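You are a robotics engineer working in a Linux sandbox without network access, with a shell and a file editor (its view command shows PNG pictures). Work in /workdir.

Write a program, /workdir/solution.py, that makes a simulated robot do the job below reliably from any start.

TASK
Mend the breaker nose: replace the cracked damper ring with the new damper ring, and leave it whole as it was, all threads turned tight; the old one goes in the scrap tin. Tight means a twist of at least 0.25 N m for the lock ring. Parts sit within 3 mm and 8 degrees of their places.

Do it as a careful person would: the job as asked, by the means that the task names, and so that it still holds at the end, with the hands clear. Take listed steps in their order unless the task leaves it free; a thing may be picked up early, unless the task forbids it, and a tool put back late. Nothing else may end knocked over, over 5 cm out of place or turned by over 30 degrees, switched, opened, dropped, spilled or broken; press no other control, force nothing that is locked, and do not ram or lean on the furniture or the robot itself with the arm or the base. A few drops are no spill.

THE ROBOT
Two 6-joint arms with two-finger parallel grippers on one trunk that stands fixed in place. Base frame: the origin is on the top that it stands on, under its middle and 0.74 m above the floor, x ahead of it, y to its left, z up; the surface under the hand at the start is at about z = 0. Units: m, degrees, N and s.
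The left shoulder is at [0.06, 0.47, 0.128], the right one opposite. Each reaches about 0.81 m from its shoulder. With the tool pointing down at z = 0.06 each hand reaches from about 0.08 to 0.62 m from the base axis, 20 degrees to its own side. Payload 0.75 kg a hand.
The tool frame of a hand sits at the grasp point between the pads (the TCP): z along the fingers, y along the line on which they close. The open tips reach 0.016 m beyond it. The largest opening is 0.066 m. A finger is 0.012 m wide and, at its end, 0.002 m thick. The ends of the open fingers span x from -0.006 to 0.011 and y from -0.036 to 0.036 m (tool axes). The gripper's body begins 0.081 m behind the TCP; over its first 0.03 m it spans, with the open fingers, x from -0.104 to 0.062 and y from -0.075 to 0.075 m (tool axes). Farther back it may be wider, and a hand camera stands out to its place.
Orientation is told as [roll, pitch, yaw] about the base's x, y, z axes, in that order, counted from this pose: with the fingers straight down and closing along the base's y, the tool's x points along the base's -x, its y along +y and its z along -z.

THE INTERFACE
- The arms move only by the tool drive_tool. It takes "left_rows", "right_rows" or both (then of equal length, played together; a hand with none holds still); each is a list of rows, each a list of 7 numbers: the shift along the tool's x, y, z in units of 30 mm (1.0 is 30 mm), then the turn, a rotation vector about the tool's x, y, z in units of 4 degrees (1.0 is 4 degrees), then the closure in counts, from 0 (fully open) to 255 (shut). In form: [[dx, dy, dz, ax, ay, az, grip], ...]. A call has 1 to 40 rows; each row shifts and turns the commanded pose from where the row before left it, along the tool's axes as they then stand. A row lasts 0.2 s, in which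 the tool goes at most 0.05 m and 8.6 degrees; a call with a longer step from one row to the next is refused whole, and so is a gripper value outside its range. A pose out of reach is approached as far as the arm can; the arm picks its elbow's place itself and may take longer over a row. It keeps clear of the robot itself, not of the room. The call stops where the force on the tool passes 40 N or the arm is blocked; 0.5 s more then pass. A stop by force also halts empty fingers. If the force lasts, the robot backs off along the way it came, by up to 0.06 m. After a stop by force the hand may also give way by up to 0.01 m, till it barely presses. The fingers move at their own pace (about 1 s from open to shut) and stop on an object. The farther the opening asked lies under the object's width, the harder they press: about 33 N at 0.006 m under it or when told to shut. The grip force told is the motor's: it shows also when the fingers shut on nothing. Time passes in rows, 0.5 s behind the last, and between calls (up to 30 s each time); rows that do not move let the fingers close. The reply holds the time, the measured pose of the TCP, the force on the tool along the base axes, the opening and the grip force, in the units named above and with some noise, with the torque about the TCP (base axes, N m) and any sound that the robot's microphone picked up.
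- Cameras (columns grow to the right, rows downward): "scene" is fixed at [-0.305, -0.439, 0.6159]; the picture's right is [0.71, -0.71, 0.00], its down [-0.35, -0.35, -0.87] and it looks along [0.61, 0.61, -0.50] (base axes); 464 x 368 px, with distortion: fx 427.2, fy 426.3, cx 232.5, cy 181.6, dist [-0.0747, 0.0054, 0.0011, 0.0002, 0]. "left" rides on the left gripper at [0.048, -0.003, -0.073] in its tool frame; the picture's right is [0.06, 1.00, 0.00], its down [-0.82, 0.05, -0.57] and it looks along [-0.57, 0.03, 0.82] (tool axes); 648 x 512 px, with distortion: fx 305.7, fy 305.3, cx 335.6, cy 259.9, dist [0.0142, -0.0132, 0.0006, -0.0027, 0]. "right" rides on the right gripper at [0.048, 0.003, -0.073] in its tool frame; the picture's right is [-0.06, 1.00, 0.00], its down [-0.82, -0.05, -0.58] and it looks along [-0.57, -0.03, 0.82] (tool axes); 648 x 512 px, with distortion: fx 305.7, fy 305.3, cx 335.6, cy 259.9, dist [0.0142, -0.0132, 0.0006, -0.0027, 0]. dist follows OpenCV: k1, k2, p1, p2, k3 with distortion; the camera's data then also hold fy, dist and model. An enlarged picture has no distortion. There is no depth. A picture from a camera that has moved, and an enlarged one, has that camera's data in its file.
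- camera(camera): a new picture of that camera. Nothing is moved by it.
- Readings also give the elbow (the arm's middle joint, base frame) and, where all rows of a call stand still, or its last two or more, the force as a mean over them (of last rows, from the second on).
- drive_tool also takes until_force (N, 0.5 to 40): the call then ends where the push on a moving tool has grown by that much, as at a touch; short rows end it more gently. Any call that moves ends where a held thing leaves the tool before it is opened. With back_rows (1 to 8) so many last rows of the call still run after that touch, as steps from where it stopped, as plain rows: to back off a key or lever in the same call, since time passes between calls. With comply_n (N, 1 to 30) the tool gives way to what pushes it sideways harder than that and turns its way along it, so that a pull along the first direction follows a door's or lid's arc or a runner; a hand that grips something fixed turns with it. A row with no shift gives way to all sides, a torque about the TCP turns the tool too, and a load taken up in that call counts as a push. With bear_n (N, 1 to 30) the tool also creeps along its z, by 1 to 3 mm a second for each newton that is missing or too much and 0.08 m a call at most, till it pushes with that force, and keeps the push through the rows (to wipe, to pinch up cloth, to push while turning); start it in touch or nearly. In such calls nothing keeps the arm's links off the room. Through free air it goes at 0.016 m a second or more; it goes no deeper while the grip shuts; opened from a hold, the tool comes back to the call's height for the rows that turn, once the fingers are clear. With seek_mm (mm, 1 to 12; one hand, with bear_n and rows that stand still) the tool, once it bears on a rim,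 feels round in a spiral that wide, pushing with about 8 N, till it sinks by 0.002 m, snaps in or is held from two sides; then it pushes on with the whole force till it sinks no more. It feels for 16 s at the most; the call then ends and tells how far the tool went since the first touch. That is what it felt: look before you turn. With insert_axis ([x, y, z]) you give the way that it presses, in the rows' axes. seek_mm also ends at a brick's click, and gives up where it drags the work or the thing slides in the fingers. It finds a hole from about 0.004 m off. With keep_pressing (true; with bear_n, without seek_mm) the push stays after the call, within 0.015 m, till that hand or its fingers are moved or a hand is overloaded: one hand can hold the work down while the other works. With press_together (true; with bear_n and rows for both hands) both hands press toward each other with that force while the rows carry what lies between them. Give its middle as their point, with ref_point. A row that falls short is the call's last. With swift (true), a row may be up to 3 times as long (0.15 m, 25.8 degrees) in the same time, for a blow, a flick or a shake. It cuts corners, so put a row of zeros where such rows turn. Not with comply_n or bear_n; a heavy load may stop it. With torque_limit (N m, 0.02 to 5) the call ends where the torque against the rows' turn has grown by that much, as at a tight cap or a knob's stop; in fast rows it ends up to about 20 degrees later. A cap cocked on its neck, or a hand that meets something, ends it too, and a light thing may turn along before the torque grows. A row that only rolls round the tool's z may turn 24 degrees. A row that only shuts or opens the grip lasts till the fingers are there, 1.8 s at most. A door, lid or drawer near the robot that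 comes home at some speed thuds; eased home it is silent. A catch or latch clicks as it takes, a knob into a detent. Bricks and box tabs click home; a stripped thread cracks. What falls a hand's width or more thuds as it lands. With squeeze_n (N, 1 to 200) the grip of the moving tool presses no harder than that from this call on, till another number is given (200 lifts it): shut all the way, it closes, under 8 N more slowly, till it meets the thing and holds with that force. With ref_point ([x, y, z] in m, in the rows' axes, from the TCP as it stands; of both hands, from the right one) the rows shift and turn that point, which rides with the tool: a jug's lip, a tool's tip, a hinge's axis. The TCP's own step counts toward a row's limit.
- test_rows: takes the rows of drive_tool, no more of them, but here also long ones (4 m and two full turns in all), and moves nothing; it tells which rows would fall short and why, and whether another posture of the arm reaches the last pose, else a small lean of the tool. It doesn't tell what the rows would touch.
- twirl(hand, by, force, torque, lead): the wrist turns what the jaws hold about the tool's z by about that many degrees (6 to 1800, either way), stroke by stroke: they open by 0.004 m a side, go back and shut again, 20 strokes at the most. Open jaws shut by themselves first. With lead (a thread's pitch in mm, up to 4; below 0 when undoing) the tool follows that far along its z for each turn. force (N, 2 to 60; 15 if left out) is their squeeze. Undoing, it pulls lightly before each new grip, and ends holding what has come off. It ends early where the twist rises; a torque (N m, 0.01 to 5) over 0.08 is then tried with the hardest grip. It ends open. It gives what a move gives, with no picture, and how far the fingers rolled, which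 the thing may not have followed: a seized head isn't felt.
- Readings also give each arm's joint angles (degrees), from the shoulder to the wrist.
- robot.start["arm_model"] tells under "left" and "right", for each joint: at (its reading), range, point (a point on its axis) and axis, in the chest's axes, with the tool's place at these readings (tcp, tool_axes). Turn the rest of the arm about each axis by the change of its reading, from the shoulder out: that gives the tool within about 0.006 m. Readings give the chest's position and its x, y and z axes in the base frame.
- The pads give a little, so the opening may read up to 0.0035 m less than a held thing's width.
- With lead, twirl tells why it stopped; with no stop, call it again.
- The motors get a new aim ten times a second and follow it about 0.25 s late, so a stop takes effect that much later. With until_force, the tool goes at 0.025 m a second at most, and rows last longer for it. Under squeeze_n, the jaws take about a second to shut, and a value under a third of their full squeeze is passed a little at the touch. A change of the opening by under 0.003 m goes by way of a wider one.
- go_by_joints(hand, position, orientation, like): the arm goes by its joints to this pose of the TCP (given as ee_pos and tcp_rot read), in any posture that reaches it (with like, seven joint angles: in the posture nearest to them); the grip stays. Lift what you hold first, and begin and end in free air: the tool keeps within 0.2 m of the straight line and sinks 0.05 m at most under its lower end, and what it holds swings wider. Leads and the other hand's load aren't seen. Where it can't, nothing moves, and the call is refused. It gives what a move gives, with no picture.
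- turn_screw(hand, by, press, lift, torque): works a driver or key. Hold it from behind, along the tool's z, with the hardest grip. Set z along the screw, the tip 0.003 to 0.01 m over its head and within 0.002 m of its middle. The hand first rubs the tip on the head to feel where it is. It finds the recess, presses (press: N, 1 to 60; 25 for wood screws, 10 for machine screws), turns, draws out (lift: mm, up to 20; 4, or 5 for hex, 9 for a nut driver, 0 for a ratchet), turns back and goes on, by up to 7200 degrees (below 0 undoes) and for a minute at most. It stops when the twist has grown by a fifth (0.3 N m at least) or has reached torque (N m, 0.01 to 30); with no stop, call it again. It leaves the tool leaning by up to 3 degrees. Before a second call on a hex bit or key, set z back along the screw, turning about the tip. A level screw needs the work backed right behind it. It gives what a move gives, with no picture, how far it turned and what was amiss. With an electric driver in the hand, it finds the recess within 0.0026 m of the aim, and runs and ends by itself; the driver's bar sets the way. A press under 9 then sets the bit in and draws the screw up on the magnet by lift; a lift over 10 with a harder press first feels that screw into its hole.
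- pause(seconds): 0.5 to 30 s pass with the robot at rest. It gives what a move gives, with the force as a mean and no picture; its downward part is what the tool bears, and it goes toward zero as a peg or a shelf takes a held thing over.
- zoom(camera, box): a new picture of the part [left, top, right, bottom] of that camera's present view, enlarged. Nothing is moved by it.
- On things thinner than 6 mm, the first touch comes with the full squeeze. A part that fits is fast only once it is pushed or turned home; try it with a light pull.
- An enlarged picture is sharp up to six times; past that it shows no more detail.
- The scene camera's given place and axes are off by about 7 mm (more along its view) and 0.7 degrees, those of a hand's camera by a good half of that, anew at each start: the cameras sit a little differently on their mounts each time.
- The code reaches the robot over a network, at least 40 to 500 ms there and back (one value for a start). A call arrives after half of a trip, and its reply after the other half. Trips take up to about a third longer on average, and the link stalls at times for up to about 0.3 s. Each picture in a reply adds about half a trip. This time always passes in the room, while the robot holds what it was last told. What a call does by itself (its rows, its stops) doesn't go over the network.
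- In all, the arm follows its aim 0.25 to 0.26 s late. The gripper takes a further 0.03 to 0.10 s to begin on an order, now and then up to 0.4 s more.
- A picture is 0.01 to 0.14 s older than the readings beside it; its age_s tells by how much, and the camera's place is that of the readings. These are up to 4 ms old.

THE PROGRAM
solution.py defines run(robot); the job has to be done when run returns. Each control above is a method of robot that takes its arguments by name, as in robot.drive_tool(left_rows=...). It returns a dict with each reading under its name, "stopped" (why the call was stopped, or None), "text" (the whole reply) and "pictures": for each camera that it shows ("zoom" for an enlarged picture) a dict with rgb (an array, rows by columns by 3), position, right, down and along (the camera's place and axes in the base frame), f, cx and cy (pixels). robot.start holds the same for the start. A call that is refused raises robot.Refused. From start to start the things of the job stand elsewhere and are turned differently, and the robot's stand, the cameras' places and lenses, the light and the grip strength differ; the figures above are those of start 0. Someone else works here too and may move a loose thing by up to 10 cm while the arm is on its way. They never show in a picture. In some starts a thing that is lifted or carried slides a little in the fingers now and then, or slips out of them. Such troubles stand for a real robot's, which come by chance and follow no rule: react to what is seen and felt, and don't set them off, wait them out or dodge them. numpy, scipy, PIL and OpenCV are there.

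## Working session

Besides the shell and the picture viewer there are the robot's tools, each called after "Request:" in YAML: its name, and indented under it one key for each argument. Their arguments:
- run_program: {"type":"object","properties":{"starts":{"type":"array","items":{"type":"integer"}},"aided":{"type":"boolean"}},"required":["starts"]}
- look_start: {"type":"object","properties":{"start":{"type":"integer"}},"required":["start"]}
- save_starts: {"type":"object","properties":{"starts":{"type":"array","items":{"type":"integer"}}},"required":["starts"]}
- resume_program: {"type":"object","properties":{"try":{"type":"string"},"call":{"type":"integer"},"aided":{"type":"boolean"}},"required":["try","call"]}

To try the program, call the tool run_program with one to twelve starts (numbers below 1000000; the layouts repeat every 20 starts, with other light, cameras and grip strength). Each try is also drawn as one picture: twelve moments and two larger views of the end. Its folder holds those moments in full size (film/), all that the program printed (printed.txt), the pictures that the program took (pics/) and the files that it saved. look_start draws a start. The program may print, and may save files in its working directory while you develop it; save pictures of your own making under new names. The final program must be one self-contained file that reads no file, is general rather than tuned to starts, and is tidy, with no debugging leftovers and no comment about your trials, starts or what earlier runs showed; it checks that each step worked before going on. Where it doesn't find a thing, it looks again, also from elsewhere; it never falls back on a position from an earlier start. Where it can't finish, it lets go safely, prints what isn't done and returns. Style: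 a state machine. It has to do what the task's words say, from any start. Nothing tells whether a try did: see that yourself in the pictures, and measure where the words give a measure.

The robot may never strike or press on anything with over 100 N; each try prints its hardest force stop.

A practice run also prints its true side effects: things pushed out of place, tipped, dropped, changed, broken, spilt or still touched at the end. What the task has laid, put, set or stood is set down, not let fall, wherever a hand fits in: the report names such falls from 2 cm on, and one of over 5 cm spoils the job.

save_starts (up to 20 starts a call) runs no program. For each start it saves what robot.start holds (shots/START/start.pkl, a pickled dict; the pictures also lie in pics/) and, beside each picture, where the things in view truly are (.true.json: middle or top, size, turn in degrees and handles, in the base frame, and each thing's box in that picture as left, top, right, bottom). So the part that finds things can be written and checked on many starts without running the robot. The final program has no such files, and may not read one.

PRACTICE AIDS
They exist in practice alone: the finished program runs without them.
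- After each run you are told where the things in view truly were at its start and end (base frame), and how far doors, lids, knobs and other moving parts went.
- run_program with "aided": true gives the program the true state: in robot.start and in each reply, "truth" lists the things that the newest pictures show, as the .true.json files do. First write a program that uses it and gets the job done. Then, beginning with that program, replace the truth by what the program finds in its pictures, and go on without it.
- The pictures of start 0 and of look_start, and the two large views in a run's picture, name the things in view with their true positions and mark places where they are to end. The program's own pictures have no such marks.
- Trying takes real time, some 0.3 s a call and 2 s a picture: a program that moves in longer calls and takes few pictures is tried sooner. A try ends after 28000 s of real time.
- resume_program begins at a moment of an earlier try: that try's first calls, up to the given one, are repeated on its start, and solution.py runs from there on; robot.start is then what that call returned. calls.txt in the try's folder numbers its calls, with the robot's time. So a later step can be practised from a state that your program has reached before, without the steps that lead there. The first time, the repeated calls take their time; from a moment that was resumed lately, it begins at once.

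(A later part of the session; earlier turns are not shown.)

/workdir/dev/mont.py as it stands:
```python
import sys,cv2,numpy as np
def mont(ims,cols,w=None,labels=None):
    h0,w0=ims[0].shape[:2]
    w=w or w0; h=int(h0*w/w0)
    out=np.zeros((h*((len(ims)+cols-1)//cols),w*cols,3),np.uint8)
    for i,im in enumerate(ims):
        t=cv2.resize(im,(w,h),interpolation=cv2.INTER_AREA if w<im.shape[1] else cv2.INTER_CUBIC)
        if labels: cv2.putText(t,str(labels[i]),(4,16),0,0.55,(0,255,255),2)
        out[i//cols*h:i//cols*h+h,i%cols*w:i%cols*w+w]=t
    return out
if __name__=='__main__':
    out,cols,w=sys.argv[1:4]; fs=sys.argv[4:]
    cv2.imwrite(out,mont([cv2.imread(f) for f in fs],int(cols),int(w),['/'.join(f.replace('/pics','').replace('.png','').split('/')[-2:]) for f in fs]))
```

View /workdir/v/scenes.png

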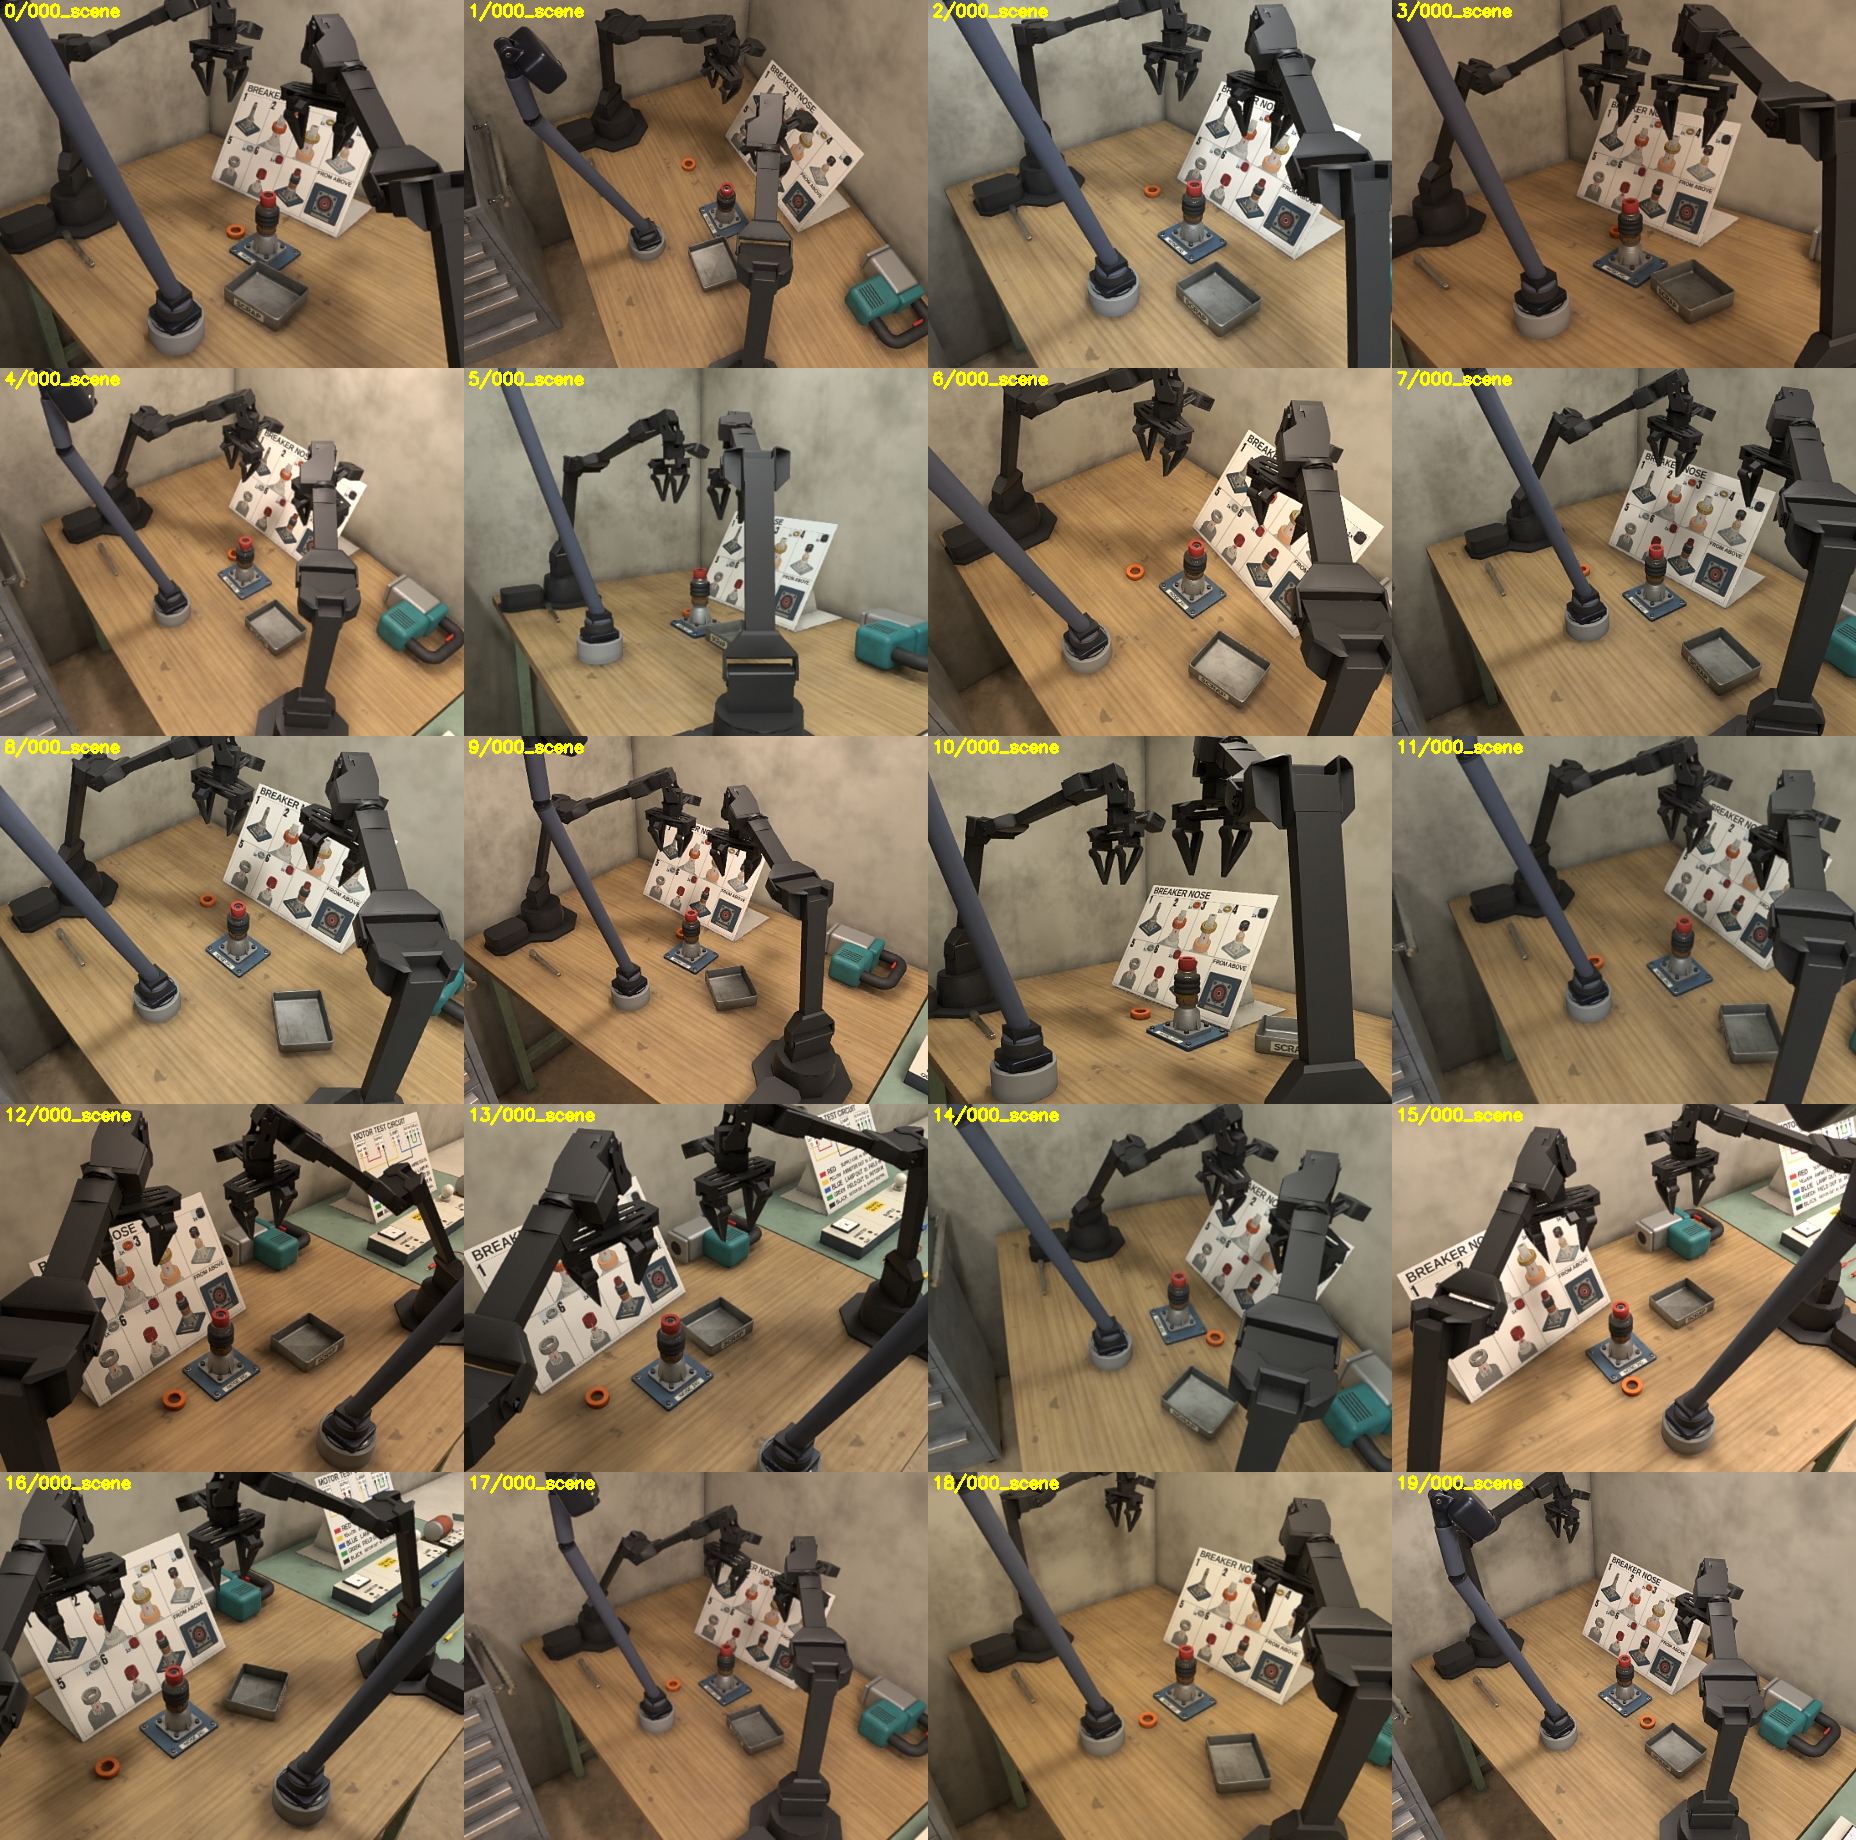

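View /workdir/v/rights.png

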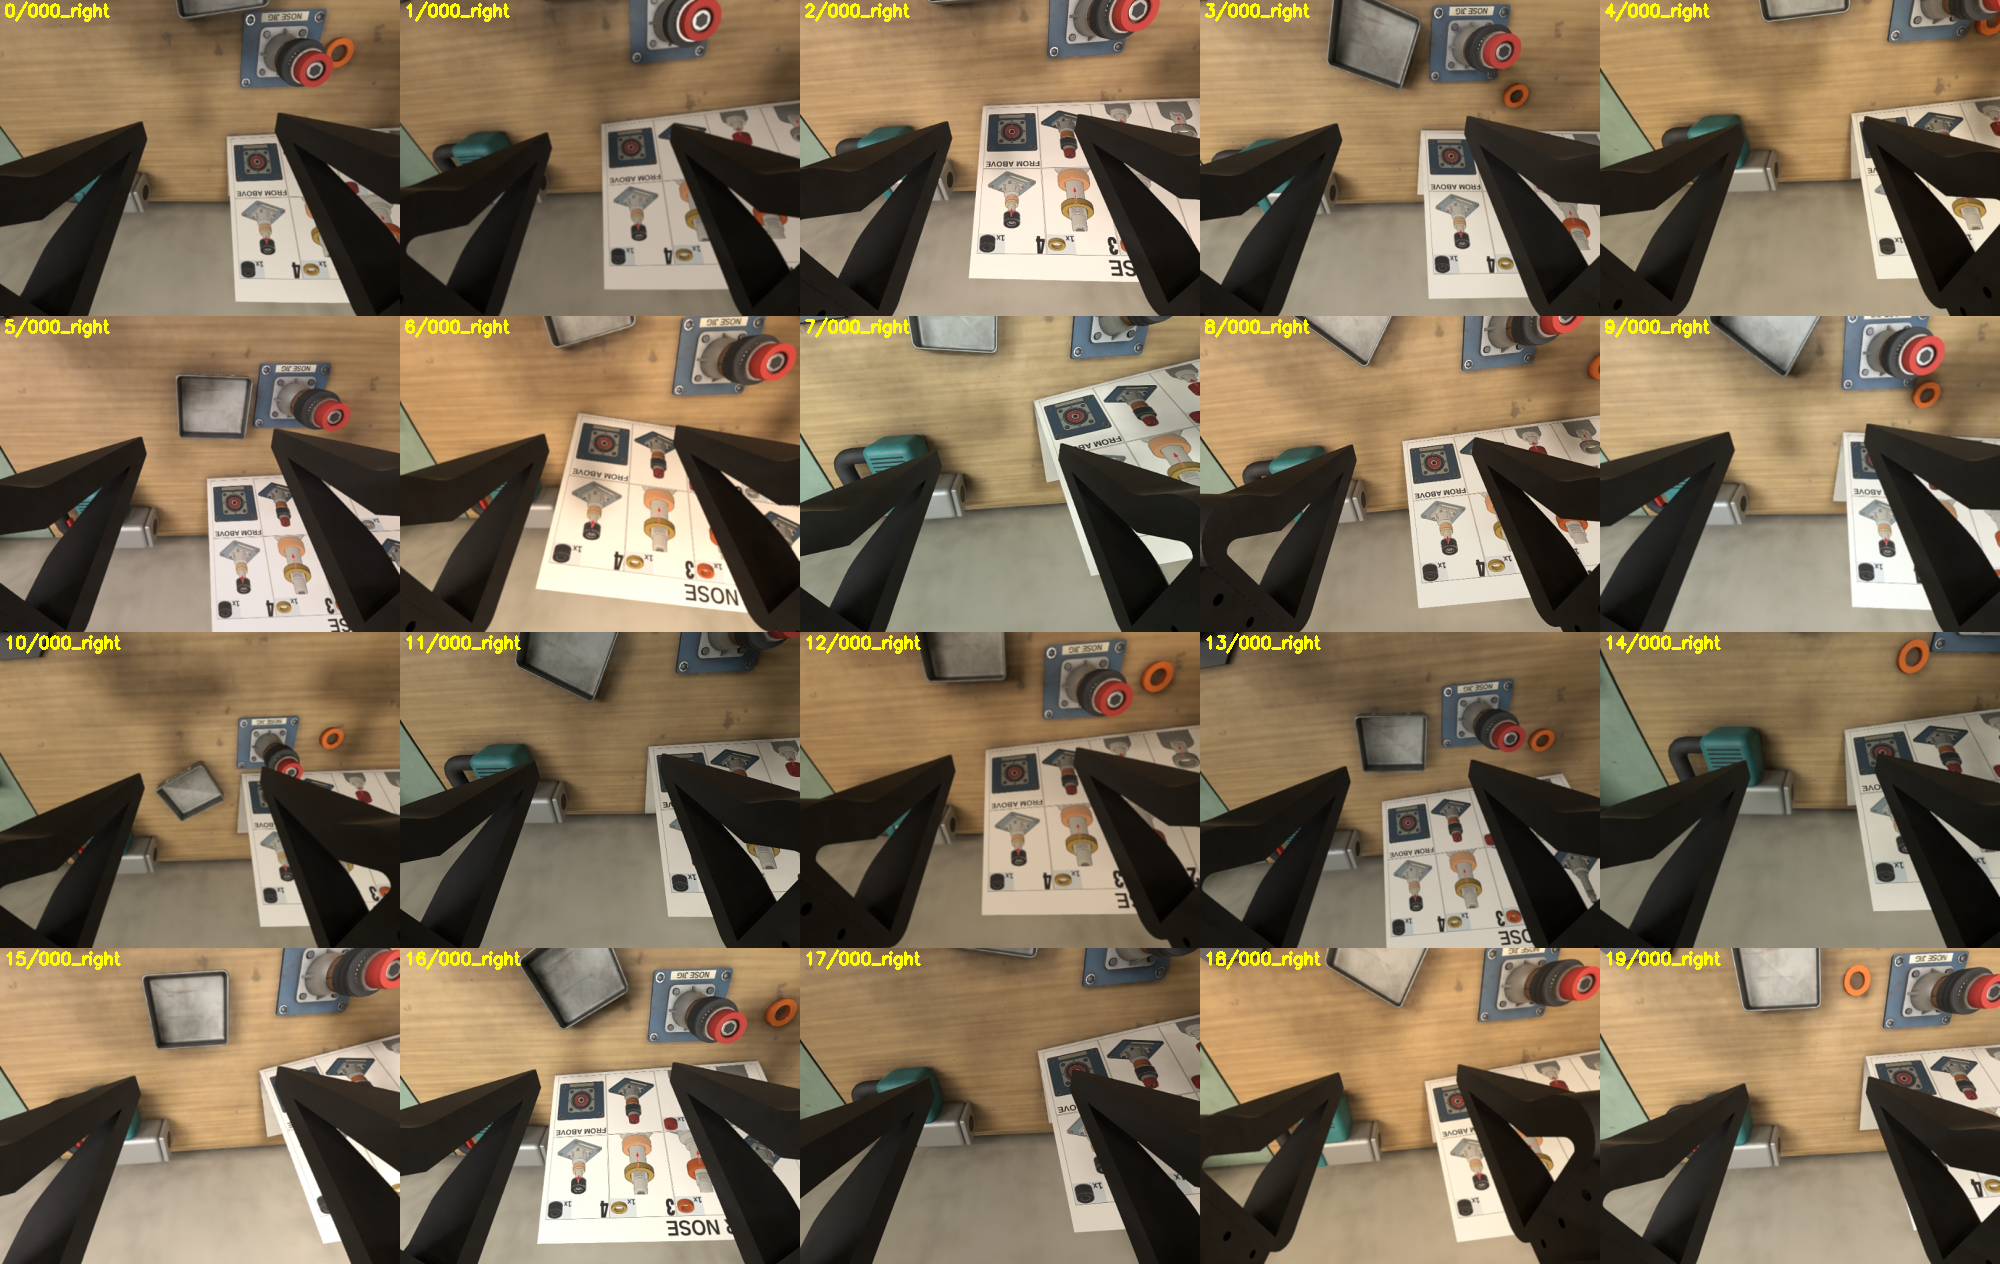

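```bash
cd /workdir; cat > solution.py <<'E'
import numpy as np, time, os, pickle
from scipy.spatial.transform import Rotation as Rot
def run(robot):
    print(os.getcwd(), dir(robot))
    print(robot.start.keys())
    print(robot.start.get('truth'))
    t=time.time()
    r=robot.zoom(camera='scene',box=[180,140,360,290]); print(r['text'], time.time()-t)
    print({k:v for k,v in r['pictures']['zoom'].items() if k!='rgb'}, r['pictures']['zoom']['rgb'].shape)
    r=robot.zoom(camera='scene',box=[215,210,305,320])
    r=robot.zoom(camera='scene',box=[195,150,285,230])
    r=robot.zoom(camera='scene',box=[180,200,270,280])
    r=robot.zoom(camera='scene',box=[260,150,350,230])
    t=time.time()
    r=robot.drive_tool(right_rows=[[0,0,0,0,0,0,0]]*3); print(r['text'], time.time()-t, r.keys(), r['pictures'].keys())
    for i in range(3):
        r=robot.drive_tool(right_rows=[[0,0,0.1,0,0,0,0]]); print(r['text'])
    r=robot.drive_tool(right_rows=[[0,0,1,0,0,0,0]]); print(r['text'])
    r=robot.drive_tool(right_rows=[[0,0,-1,0,0,0,0]]); print(r['text'])
    t=time.time()
    r=robot.camera(camera='right'); print(r['text'], time.time()-t, r.keys())
    print(r.get('truth'))
    r=robot.pause(seconds=1); print(r['text'])
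    r=robot.test_rows(right_rows=[[0,0,0,0,0,45,0],[0,0,0,0,0,-90,0]]); print(r['text'], r.keys())
E
```

```text
(no output)
```

Request:
run_program:
  starts: [10]
  aided: true

```text
start 10: the program ran to its end; ended at 10 s after 14 calls; force stops 0; side effects: none; picture: runs/002_start10/film.png
truly, at the start (base frame, m): new damper ring middle [0.326, 0.128, 0.007], turned 85.0 degrees; thrust collar middle [0.335, -0.01, 0.084], turned -90.0 degrees; grip sleeve middle [0.335, -0.01, 0.105], turned -90.0 degrees; lock ring middle [0.335, -0.01, 0.127], turned -90.0 degrees; dust cap middle [0.335, -0.01, 0.145], turned -90.0 degrees; cracked damper ring middle [0.335, -0.01, 0.073], turned -90.0 degrees; scrap tin top [0.445, -0.183, 0.004], turned -61.0 degrees; breaker leaflet middle [0.502, 0.15, 0.133], turned -90.0 degrees; scrap tin middle [0.445, -0.183, 0.018], turned -61.0 degrees; extension bar middle [0.035, 0.29, 0.009], turned -94.0 degrees
truly, at the end (base frame, m): new damper ring middle [0.326, 0.128, 0.007], turned 85.0 degrees; thrust collar middle [0.335, -0.01, 0.084], turned -90.0 degrees; grip sleeve middle [0.335, -0.01, 0.105], turned -90.0 degrees; lock ring middle [0.335, -0.01, 0.127], turned -90.0 degrees; dust cap middle [0.335, -0.01, 0.145], turned -90.0 degrees; cracked damper ring middle [0.335, -0.01, 0.073], turned -90.0 degrees; scrap tin top [0.445, -0.183, 0.004], turned -61.0 degrees; breaker leaflet middle [0.502, 0.15, 0.133], turned -90.0 degrees; scrap tin middle [0.445, -0.183, 0.018], turned -61.0 degrees; extension bar middle [0.035, 0.29, 0.009], turned -94.0 degrees
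n 1.1718266010284424 dict_keys(['stopped', 'text', 'taken', 'truth', 'pictures'])
[{'name': 'new damper ring', 'centre': [0.326, 0.128, 0.007], 'size': [0.044, 0.044, 0.014], 'yaw': 85.0, 'tilt': 0, 'foot_top_z': [0.0, 0.014]}, {'name': 'thrust collar', 'centre': [0.335, -0.01, 0.084], 'size': [0.042, 0.042, 0.009], 'yaw': -90.0, 'tilt': 0, 'foot_top_z': [0.08, 0.089]}, {'name': 'grip sleeve', 'centre': [0.335, -0.01, 0.105], 'size': [0.052, 0.052, 0.032], 'yaw': -90.0, 'tilt': 0, 'foot_top_z': [0.089, 0.121]}, {'name': 'lock ring', 'centre': [0.335, -0.01, 0.127], 'size': [0.038, 0.038, 0.012], 'yaw': -90.0, 'tilt': 0, 'foot_top_z': [0.121, 0.133]}, {'name': 'dust cap', 'centre': [0.335, -0.01, 0.145], 'size': [0.034, 0.034, 0.021], 'yaw': -90.0, 'tilt': 0, 'foot_top_z': [0.134, 0.155]}, {'name': 'cracked damper ring', 'centre': [0.335, -0.01, 0.073], 'size': [0.044, 0.044, 0.014], 'yaw': -90.0, 'tilt': 0, 'foot_top_z': [0.066, 0.08]}, {'name': 'scrap tin', 'top': [0.445, -0.183, 0.004], 'size': [0.124, 0.104], 'yaw': -61.0}, {'name': 'breaker leaflet', 'centre': [0.502, 0.15, 0.133], 'size': [0.42, 0.193, 0.265], 'yaw': -90.0, 'tilt': 0, 'foot_top_z': [0.0, 0.265]}, {'name': 'scrap tin', 'centre': [0.445, -0.183, 0.018], 'size': [0.13, 0.11, 0.035], 'yaw': -61.0, 'tilt': 0, 'foot_top_z': [0.0, 0.035]}, {'name': 'extension bar', 'centre': [0.035, 0.29, 0.009], 'size': [0.15, 0.018, 0.019], 'yaw': -94.0, 'tilt': 0, 'foot_top_z': [0.0, 0.019]}]
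t: 9.3
left_ee_pos: [0.2648, 0.1186, 0.3078]
left_tcp_rot: [0.5, 0.3, -0.1]
left_force: [-1.4, 1.9, -2.7]
left_mean force: [-0.95, 2.14, -2.85]
left_wrist_torque: [-0.07, -0.15, 0.02]
left_grip_width: 0.0659
left_gripper_force: 0.1
left_joint angles: [59.7, 13.3, 0.0, 57.0, 0.0, 110.4, 59.6]
left_elbow: [0.123, 0.3603, 0.4048]
right_ee_pos: [0.2592, -0.1314, 0.3256]
right_tcp_rot: [-0.4, 0.0, 0.1]
right_force: [-8.7, -14.8, -13.3]
right_mean force: [-9.22, -15.31, -14.89]
right_wrist_torque: [0.24, -0.24, -0.07]
right_grip_width: 0.0658
right_gripper_force: 0.0
right_joint angles: [59.6, 11.2, 0.0, 56.3, -0.2, 112.9, 59.4]
right_elbow: [0.1205, -0.369, 0.4094]
chest position: [-0.0001, 0.0001, 0.1282]
chest axes: [[1.0, 0.0, 0.0], [0.0, 1.0, 0.0], [0.0, 0.0, 1.0]]
right hand would fall short: row 1, 2 (row 1: joint 6 at its end (1 is at the shoulder); short by 0.001 m and 64.0 degrees; another posture of the arm reaches the last pose) dict_keys(['stopped', 'text', 'right hand would fall short', 'truth', 'pictures'])
```

```bash
cd /workdir; ls runs/002_start10 runs/002_start10/pics; cut -c1-600 runs/002_start10/printed.txt | grep -v "^left\|chest" | head -120; cat runs/002_start10/calls.txt
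```

```text
runs/002_start10:
calls.txt
film
film.png
pics
printed.txt
solution.py

runs/002_start10/pics:
000_left.json
000_left.png
000_right.json
000_right.png
000_scene.json
000_scene.png
001_zoom.json
001_zoom.png
002_zoom.json
002_zoom.png
003_zoom.json
003_zoom.png
004_zoom.json
004_zoom.png
005_zoom.json
005_zoom.png
013_right.json
013_right.png
/workdir/runs/002_start10 ['Refused', '__class__', '__delattr__', '__dict__', '__dir__', '__doc__', '__eq__', '__firstlineno__', '__format__', '__ge__', '__getattr__', '__getattribute__', '__getstate__', '__gt__', '__hash__', '__init__', '__init_subclass__', '__le__', '__lt__', '__module__', '__ne__', '__new__', '__reduce__', '__reduce_ex__', '__repr__', '__setattr__', '__sizeof__', '__static_attributes__', '__str__', '__subclasshook__', '__weakref__', '_answer', '_n', 'start']
[{'name': 'new damper ring', 'centre': [0.326, 0.128, 0.007], 'size': [0.044, 0.044, 0.014], 'yaw': 85.0, 'tilt': 0, 'foot_top_z': [0.0, 0.014]}, {'name': 'thrust collar', 'centre': [0.335, -0.01, 0.084], 'size': [0.042, 0.042, 0.009], 'yaw': -90.0, 'tilt': 0, 'foot_top_z': [0.08, 0.089]}, {'name': 'grip sleeve', 'centre': [0.335, -0.01, 0.105], 'size': [0.052, 0.052, 0.032], 'yaw': -90.0, 'tilt': 0, 'foot_top_z': [0.089, 0.121]}, {'name': 'lock ring', 'centre': [0.335, -0.01, 0.127], 'size': [0.038, 0.038, 0.012], 'yaw': -90.0, 'tilt': 0, 'foot_top_z': [0.121, 0.133]}, {'name': 'dust cap', 'c
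2.47 times; it has an f, cx and cy of its own 0.9482071399688721
{'position': array([-0.2561, -0.6314,  0.3598]), 'right': array([ 0.7634, -0.6459,  0.    ]), 'down': array([-0.0991, -0.1172, -0.9882]), 'along': array([ 0.6383,  0.7544, -0.1535]), 'f': 1137.9, 'cx': 138.2, 'cy': 103.4, 'age_s': 0.015} (374, 464, 3)
t: 2.7
right_ee_pos: [0.2605, -0.1294, 0.3338]
right_tcp_rot: [-0.7, 0.1, 0.1]
right_force: [-4.8, -7.1, -8.5]
right_mean force: [-3.8, -7.27, -8.13]
right_wrist_torque: [0.31, -0.1, 0.01]
right_grip_width: 0.0658
right_gripper_force: 0.1
right_joint angles: [59.6, 13.0, 0.0, 52.0, -0.2, 115.7, 59.4]
right_elbow: [0.1231, -0.3642, 0.408]
right joints allow a turn about the tool's z of: [110.0, -230.0]
t: 3.7
right_ee_pos: [0.2609, -0.129, 0.332]
right_tcp_rot: [-0.8, 0.2, 0.1]
right_force: [6.9, 9.8, 12.0]
right_wrist_torque: [-0.3, 0.29, 0.06]
right_grip_width: 0.0658
right_gripper_force: 0.0
right_joint angles: [59.6, 13.0, 0.0, 52.4, -0.2, 115.4, 59.4]
right_elbow: [0.1202, -0.3597, 0.4057]
right joints allow a turn about the tool's z of: [110.0, -230.0]
t: 4.6
right_ee_pos: [0.2613, -0.1278, 0.3259]
right_tcp_rot: [-1.1, 0.4, 0.1]
right_force: [8.6, 12.8, 12.8]
right_wrist_torque: [-0.3, 0.25, 0.04]
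right_grip_width: 0.0658
right_gripper_force: 0.0
right_joint angles: [59.6, 13.0, 0.0, 53.7, -0.2, 114.5, 59.4]
right_elbow: [0.1202, -0.3597, 0.4057]
right joints allow a turn about the tool's z of: [110.0, -230.0]
t: 5.5
right_ee_pos: [0.2619, -0.1272, 0.3209]
right_tcp_rot: [-1.4, 0.5, 0.1]
right_force: [10.2, 15.2, 12.9]
right_wrist_torque: [-0.28, 0.23, 0.03]
right_grip_width: 0.0658
right_gripper_force: 0.0
right_joint angles: [59.6, 13.0, 0.0, 54.8, -0.2, 113.7, 59.4]
right_elbow: [0.1202, -0.3597, 0.4057]
right joints allow a turn about the tool's z of: [110.0, -230.0]
t: 6.4
right_ee_pos: [0.2625, -0.1265, 0.2888]
right_tcp_rot: [-1.6, 0.7, 0.0]
right_force: [10.7, 16.5, 10.2]
right_wrist_torque: [-0.26, 0.06, -0.03]
right_grip_width: 0.0658
right_gripper_force: 0.1
right_joint angles: [59.6, 10.8, 0.0, 64.3, -0.2, 106.7, 59.5]
right_elbow: [0.1183, -0.3704, 0.4104]
right joints allow a turn about the tool's z of: [110.0, -230.0]
t: 7.3
right_ee_pos: [0.259, -0.1318, 0.3248]
right_tcp_rot: [-0.4, 0.0, 0.1]
right_force: [-9.0, -15.6, -13.8]
right_wrist_torque: [0.15, -0.22, -0.02]
right_grip_width: 0.0658
right_gripper_force: 0.0
right_joint angles: [59.6, 11.1, 0.0, 56.7, -0.2, 112.6, 59.4]
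right_elbow: [0.1179, -0.3701, 0.408]
right joints allow a turn about the tool's z of: [110.0, -230.0]
taken 1.1718266010284424 dict_keys(['stopped', 'text', 'taken', 'truth', 'pictures'])
[{'name': 'new damper ring', 'centre': [0.326, 0.128, 0.007], 'size': [0.044, 0.044, 0.014], 'yaw': 85.0, 'tilt': 0, 'foot_top_z': [0.0, 0.014]}, {'name': 'thrust collar', 'centre': [0.335, -0.01, 0.084], 'size': [0.042, 0.042, 0.009], 'yaw': -90.0, 'tilt': 0, 'foot_top_z': [0.08, 0.089]}, {'name': 'grip sleeve', 'centre': [0.335, -0.01, 0.105], 'size': [0.052, 0.052, 0.032], 'yaw': -90.0, 'tilt': 0, 'foot_top_z': [0.089, 0.121]}, {'name': 'lock ring', 'centre': [0.335, -0.01, 0.127], 'size': [0.038, 0.038, 0.012], 'yaw': -90.0, 'tilt': 0, 'foot_top_z': [0.121, 0.133]}, {'name': 'dust cap', 'c
t: 9.3
right_ee_pos: [0.2592, -0.1314, 0.3256]
right_tcp_rot: [-0.4, 0.0, 0.1]
right_force: [-8.7, -14.8, -13.3]
right_mean force: [-9.22, -15.31, -14.89]
right_wrist_torque: [0.24, -0.24, -0.07]
right_grip_width: 0.0658
right_gripper_force: 0.0
right_joint angles: [59.6, 11.2, 0.0, 56.3, -0.2, 112.9, 59.4]
right_elbow: [0.1205, -0.369, 0.4094]
right hand would fall short: row 1, 2 (row 1: joint 6 at its end (1 is at the shoulder); short by 0.001 m and 64.0 degrees; another posture of the arm reaches the last pose) dict_keys(['stopped', 'text', 'right hand would fall short', 'truth', 'pictures'])
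1 0.1 s zoom
2 0.4 s zoom
3 0.7 s zoom
4 1.0 s zoom
5 1.3 s zoom
6 2.7 s drive_tool
7 3.7 s drive_tool
8 4.6 s drive_tool
9 5.5 s drive_tool
10 6.4 s drive_tool
11 7.3 s drive_tool
12 7.5 s camera
13 9.3 s pause
14 9.5 s test_rows
```

```bash
cd /workdir; python3 - <<'E'
import cv2,numpy as np
ims=[cv2.imread(f'runs/002_start10/pics/00{i}_zoom.png') for i in range(1,6)]
out=np.zeros((1400,2100,3),np.uint8)
for i,im in enumerate(ims):
    im=cv2.resize(im,None,fx=1.5,fy=1.5,interpolation=cv2.INTER_CUBIC); print(im.shape)
    out[i//3*700:i//3*700+im.shape[0],i%3*700:i%3*700+im.shape[1]]=im
cv2.imwrite('v/a.png',out)
E
```

```text
(561, 696, 3)
(561, 696, 3)
(561, 696, 3)
(561, 696, 3)
(561, 696, 3)
```

View /workdir/v/a.png

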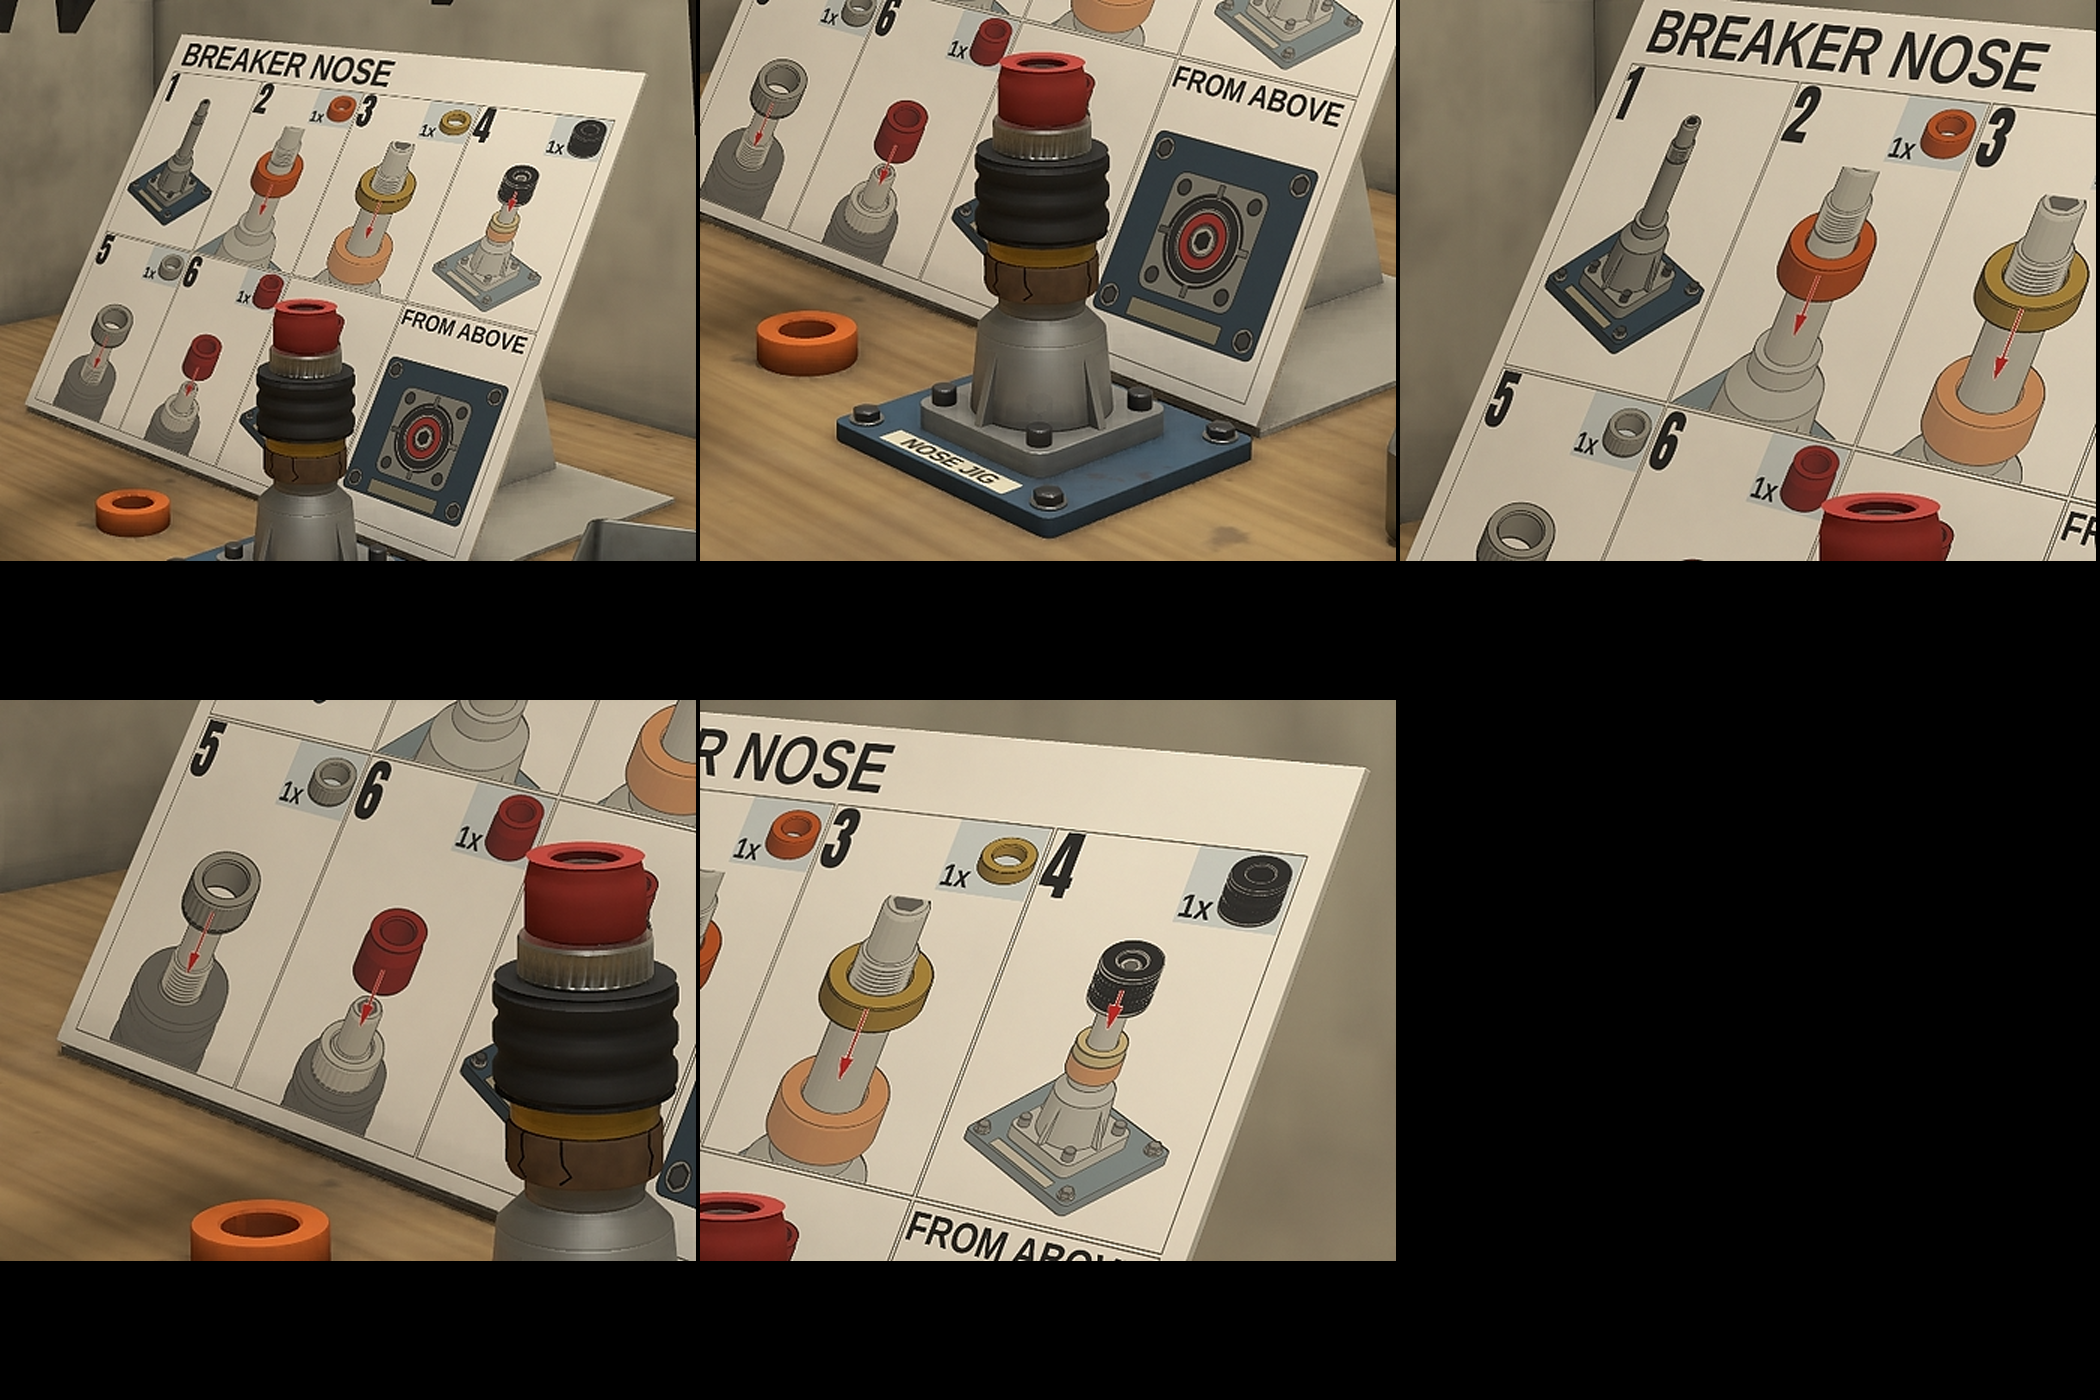

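```bash
cd /workdir; cat > dev/rec.py <<'E'
"""Development only: records every call and reply."""
import pickle, time, numpy as np
class Rec:
    def __init__(s, robot):
        s._r=robot; s.start=robot.start; s.Refused=robot.Refused; s.n=0
        s._f=open('log.pkl','wb'); s._put('start',{},robot.start,0)
    def _put(s,name,kw,r,dt):
        d=dict(r); d['pictures']={c:{k:v for k,v in p.items() if k!='rgb'} for c,p in r.get('pictures',{}).items()}
        pickle.dump((s.n,name,kw,d,dt),s._f); s._f.flush(); s.last=r
    def __getattr__(s,name):
        f=getattr(s._r,name)
        def g(**kw):
            t=time.time(); s.n+=1
            try: r=f(**kw)
            except s.Refused as e:
                s._put(name,kw,{'refused':str(e),'text':'REFUSED '+str(e)},time.time()-t); raise
            s._put(name,kw,r,time.time()-t); return r
        return g
def load(run):
    import glob,os
    if not os.path.isdir(str(run)): run=glob.glob(f'/workdir/runs/{int(run):03d}_*')[0]
    out=[]
    with open(run+'/log.pkl','rb') as f:
        while True:
            try: out.append(pickle.load(f))
            except EOFError: break
    return run,out
def pic(run,entry,cam=None):
    import cv2
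    n,name,kw,r,dt=entry
    cam=cam or list(r['pictures'])[0]
    p=dict(r['pictures'][cam]); p['rgb']=cv2.imread(f'{run}/pics/{n:03d}_{cam}.png')[:,:,::-1].copy(); return p
E
cat > dev/kin0.py <<'E'
import numpy as np
from scipy.spatial.transform import Rotation as Rot
DOWN=np.diag([-1.,1,-1])
def rv(v): return Rot.from_rotvec(v).as_matrix()
def lg(R): return Rot.from_matrix(R).as_rotvec()
def rpy(a): return Rot.from_euler('xyz',a,degrees=True).as_matrix()@DOWN
J6=[0,1,3,4,5,6]
class Chain:
    def __init__(s,start,side):
        m=start['arm_model'][side]; c=np.array([0,0,0.128])
        s.q0=np.radians(m['at'])[J6]; s.pt=np.array(m['point'])[J6]+c; a=np.array(m['axis'])[J6]; s.ax=a/np.linalg.norm(a,axis=1)[:,None]
        s.p0=np.array(m['tcp'])+c; s.R0=Rot.from_matrix(np.array(m['tool_axes']).T).as_matrix()
    def fk(s,q):
        R=np.eye(3);t=np.zeros(3);A=[];P=[]
        for i in range(6):
            A.append(R@s.ax[i]);P.append(R@s.pt[i]+t)
            Ri=rv(s.ax[i]*(q[i]-s.q0[i])); t=t+R@(s.pt[i]-Ri@s.pt[i]); R=R@Ri
        p=R@s.p0+t;A=np.array(A)
        return p,R@s.R0,np.vstack([np.cross(A,p-np.array(P)).T,A.T])
    def ik(s,p,R,q):
        q=np.array(q)
        for _ in range(30):
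            p1,R1,J=s.fk(q); e=np.r_[p-p1,lg(R@R1.T)]
            d=np.linalg.solve(J.T@J+1e-6*np.eye(6),J.T@e); q=q+d*min(1,0.4/max(1e-9,abs(d).max()))
            if abs(d).max()<1e-7:break
        return q
class Arm:
    def __init__(s,robot,side):
        s.robot=robot;s.side=side;s.ch=Chain(robot.start,side);s.read(robot.start);s.cp=s.p.copy();s.cR=s.R.copy();s.grip=0
    def read(s,r):
        s.r=r;s.p=np.array(r[s.side+'_ee_pos']);s.R=rpy(r[s.side+'_tcp_rot']);s.q=np.radians(r[s.side+'_joint angles'])[J6]
    def go(s,p,R,n=None,hold=0,**kw):
        p=np.array(p);d=p-s.cp;w=lg(s.cR.T@R)
        n=n or int(max(1,np.ceil(np.linalg.norm(d)/0.025),np.ceil(np.degrees(np.linalg.norm(w))/7)))
        rows=[];Rc=s.cR
        for i in range(n):
            rows.append([*(Rc.T@d/n/0.03),*(np.degrees(w)/n/4),s.grip]);Rc=Rc@rv(w/n)
        rows+=[[0]*6+[s.grip]]*hold
        r=s.robot.drive_tool(**{s.side+'_rows':[[float(x) for x in r] for r in rows]},**kw);s.cp=p;s.cR=R;s.read(r)
        if r['stopped']:print('STOP',r['stopped'])
        return r
E
cat > solution.py <<'E'
import sys; sys.path.insert(0,'/workdir/dev')
from rec import Rec
from kin0 import *
import pickle
def run(robot):
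    robot=Rec(robot)
    nose=np.array([t for t in robot.start['truth'] if t['name']=='dust cap'][0]['centre']);nose[2]=0
    L=Arm(robot,'left');R=Arm(robot,'right')
    for A,B,sg in((R,L,1),(L,R,-1)):
        B.go([0.25,0.33*sg,0.32],rpy([0,0,0]))
        for dx,dy,z,ro,pi,yaw in [(-0.08,0,0.29,0,0,0),(-0.03,0,0.27,0,20,0),(0,0,0.25,0,0,0),(0,0,0.21,0,0,0),(0,0,0.185,0,0,0),(0,0,0.2,0,0,45*sg),(0,0,0.2,0,0,90*sg),(0,0,0.2,0,0,135*sg),(0,0,0.2,0,0,180*sg),(0,0,0.2,0,0,90*sg),(0,0,0.2,0,0,0),(0,0,0.2,0,0,-45*sg),(0,0,0.2,0,0,-90*sg),(-0.07,0,0.2,0,0,0),(-0.07,0,0.12,0,0,0),(-0.06,-0.06*sg,0.12,0,0,45*sg),(0,-0.09*sg,0.12,0,0,90*sg),(0,-0.15*sg,0.22,0,0,90*sg),(0,-0.15*sg,0.3,0,0,0)]:
            A.go(nose+[dx,dy,z],rpy([ro,pi,yaw]),hold=3)
            robot.camera(camera=A.side)
        A.go(nose+[0,0,0.22],rpy([0,0,0]),hold=3)
        q=A.ch.ik(A.cp,A.cR,A.q)
        for k in [1,2,3,4,5,6,5,4,3,2,1,0,-1,-2,-3,-4,-5,-6,-5,-4,-3,-2,-1,0,1,2]:
            p,Rm,_=A.ch.fk(q+np.radians(0.4*k)*np.array([1,1,-1,1,1,1]))
            A.go(p,Rm,hold=3)
            robot.camera(camera=A.side)
        for i in range(3): robot.pause(seconds=2)
        A.go(nose+[0,0,0.3],rpy([0,0,0]))
E
```

```text
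(no output)
```

Request:
run_program:
  starts: [0,8]
  aided: true

```text
start 0: the program ran to its end; ended at 203 s after 192 calls; force stops 0; side effects: none; picture: runs/003_start0/film.png
truly, at the start (base frame, m): new damper ring middle [0.289, 0.136, 0.007], turned 169.0 degrees; thrust collar middle [0.285, 0.04, 0.084], turned -90.0 degrees; grip sleeve middle [0.285, 0.04, 0.105], turned -90.0 degrees; lock ring middle [0.285, 0.04, 0.127], turned -90.0 degrees; dust cap middle [0.285, 0.04, 0.145], turned -90.0 degrees; cracked damper ring middle [0.285, 0.04, 0.073], turned -90.0 degrees; scrap tin top [0.175, -0.059, 0.004], turned -86.0 degrees; scrap tin middle [0.175, -0.059, 0.018], turned -86.0 degrees; breaker leaflet middle [0.532, 0.169, 0.133], turned -88.0 degrees
truly, at the end (base frame, m): new damper ring middle [0.289, 0.136, 0.007], turned 169.0 degrees; thrust collar middle [0.285, 0.04, 0.084], turned -90.0 degrees; grip sleeve middle [0.285, 0.04, 0.105], turned -90.0 degrees; lock ring middle [0.285, 0.04, 0.127], turned -90.0 degrees; dust cap middle [0.285, 0.04, 0.145], turned -90.0 degrees; cracked damper ring middle [0.285, 0.04, 0.073], turned -90.0 degrees; scrap tin top [0.175, -0.059, 0.004], turned -86.0 degrees; scrap tin middle [0.175, -0.059, 0.018], turned -86.0 degrees; breaker leaflet middle [0.532, 0.169, 0.133], turned -88.0 degrees; demolition breaker middle [0.539, -0.374, 0.04], turned -90.0 degrees

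start 8: the program ran to its end; ended at 238 s after 192 calls; force stops 0; side effects: none; picture: runs/003_start8/film.png
truly, at the start (base frame, m): new damper ring middle [0.306, 0.186, 0.007], turned -127.0 degrees; grip sleeve middle [0.235, -0.01, 0.105], turned -90.0 degrees; lock ring middle [0.235, -0.01, 0.127], turned -90.0 degrees; dust cap middle [0.235, -0.01, 0.145], turned -90.0 degrees; cracked damper ring middle [0.235, -0.01, 0.073], turned -90.0 degrees; scrap tin top [0.186, -0.251, 0.004], turned -130.0 degrees; breaker leaflet middle [0.502, 0.02, 0.133], turned -88.0 degrees; scrap tin middle [0.186, -0.251, 0.018], turned -130.0 degrees; demolition breaker middle [0.489, -0.424, 0.04], turned -90.0 degrees
truly, at the end (base frame, m): new damper ring middle [0.306, 0.186, 0.007], turned -127.0 degrees; thrust collar middle [0.235, -0.01, 0.084], turned -90.0 degrees; grip sleeve middle [0.235, -0.01, 0.105], turned -90.0 degrees; lock ring middle [0.235, -0.01, 0.127], turned -90.0 degrees; dust cap middle [0.235, -0.01, 0.145], turned -90.0 degrees; cracked damper ring middle [0.235, -0.01, 0.073], turned -90.0 degrees; scrap tin top [0.186, -0.251, 0.004], turned -130.0 degrees; scrap tin middle [0.186, -0.251, 0.018], turned -130.0 degrees; demolition breaker middle [0.489, -0.424, 0.04], turned -90.0 degrees; breaker leaflet middle [0.502, 0.02, 0.133], turned -88.0 degrees
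```

```bash
cd /workdir; ls -la --time-style=full-iso runs/*/log.pkl runs/*/solution.py; df -h /workdir
```

```text
-rw-r--r-- 1 agent agent   1287 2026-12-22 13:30:27.030959226 +0000 runs/002_start10/solution.py
-rw-r--r-- 1 agent agent 570333 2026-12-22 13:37:16.491628988 +0000 runs/003_start0/log.pkl
-rw-r--r-- 1 agent agent   1307 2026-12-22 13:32:23.499210217 +0000 runs/003_start0/solution.py
-rw-r--r-- 1 agent agent 538482 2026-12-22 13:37:52.122939237 +0000 runs/003_start8/log.pkl
-rw-r--r-- 1 agent agent   1307 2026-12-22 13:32:22.598954036 +0000 runs/003_start8/solution.py
Filesystem      Size  Used Avail Use% Mounted on
/dev/vda        252G  1.5G   80G   2% /
```

```bash
cd /workdir; python3 dev/mont.py v/a.png 5 400 $(ls runs/003_start0/pics/*_right.png | sed -n 2,21p); cat > dev/a1.py <<'E'
import sys; sys.path.insert(0,'/workdir/dev')
from rec import *; from kin0 import *
np.set_printoptions(precision=2,suppress=True,linewidth=200)
run,L=load(sys.argv[1])
import collections
T=collections.defaultdict(list)
for n,name,kw,r,dt in L: T[name].append(dt)
print({k:(len(v),round(sum(v))) for k,v in T.items()})
st=L[0][3]
for side in sys.argv[2:]:
    ch=Chain(st,side); cp=np.array(st[side+'_ee_pos']); cR=rpy(st[side+'_tcp_rot'])
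    for n,name,kw,r,dt in L:
        if side+'_rows' in kw or name=='pause':
            for row in kw.get(side+'_rows',[]):
                cp=cp+cR@np.array(row[:3])*0.03; cR=cR@rv(np.radians(row[3:6])*4)
            p=np.array(r[side+'_ee_pos']);R=rpy(r[side+'_tcp_rot']);q=np.radians(r[side+'_joint angles'])[J6]
            qi=ch.ik(p,R,q); qc=ch.ik(cp,cR,q); J=ch.fk(qi)[2]
            tau=J.T@np.r_[r[side+'_mean force'],r[side+'_wrist_torque']]
            print(n,'fk',(ch.fk(q)[0]-p)*1e3,'err',(p-cp)*1e3,'dq',np.degrees(qi-qc),'tau',tau)
E
python3 dev/a1.py runs/003_start0 right
```

```text
{'start': (1, 0), 'drive_tool': (96, 188), 'camera': (90, 88), 'pause': (6, 16)}Traceback (most recent call last):
  File "/workdir/dev/a1.py", line 18, in <module>
    tau=J.T@np.r_[r[side+'_mean force'],r[side+'_wrist_torque']]
                  ~^^^^^^^^^^^^^^^^^^^^
KeyError: 'right_mean force'
```

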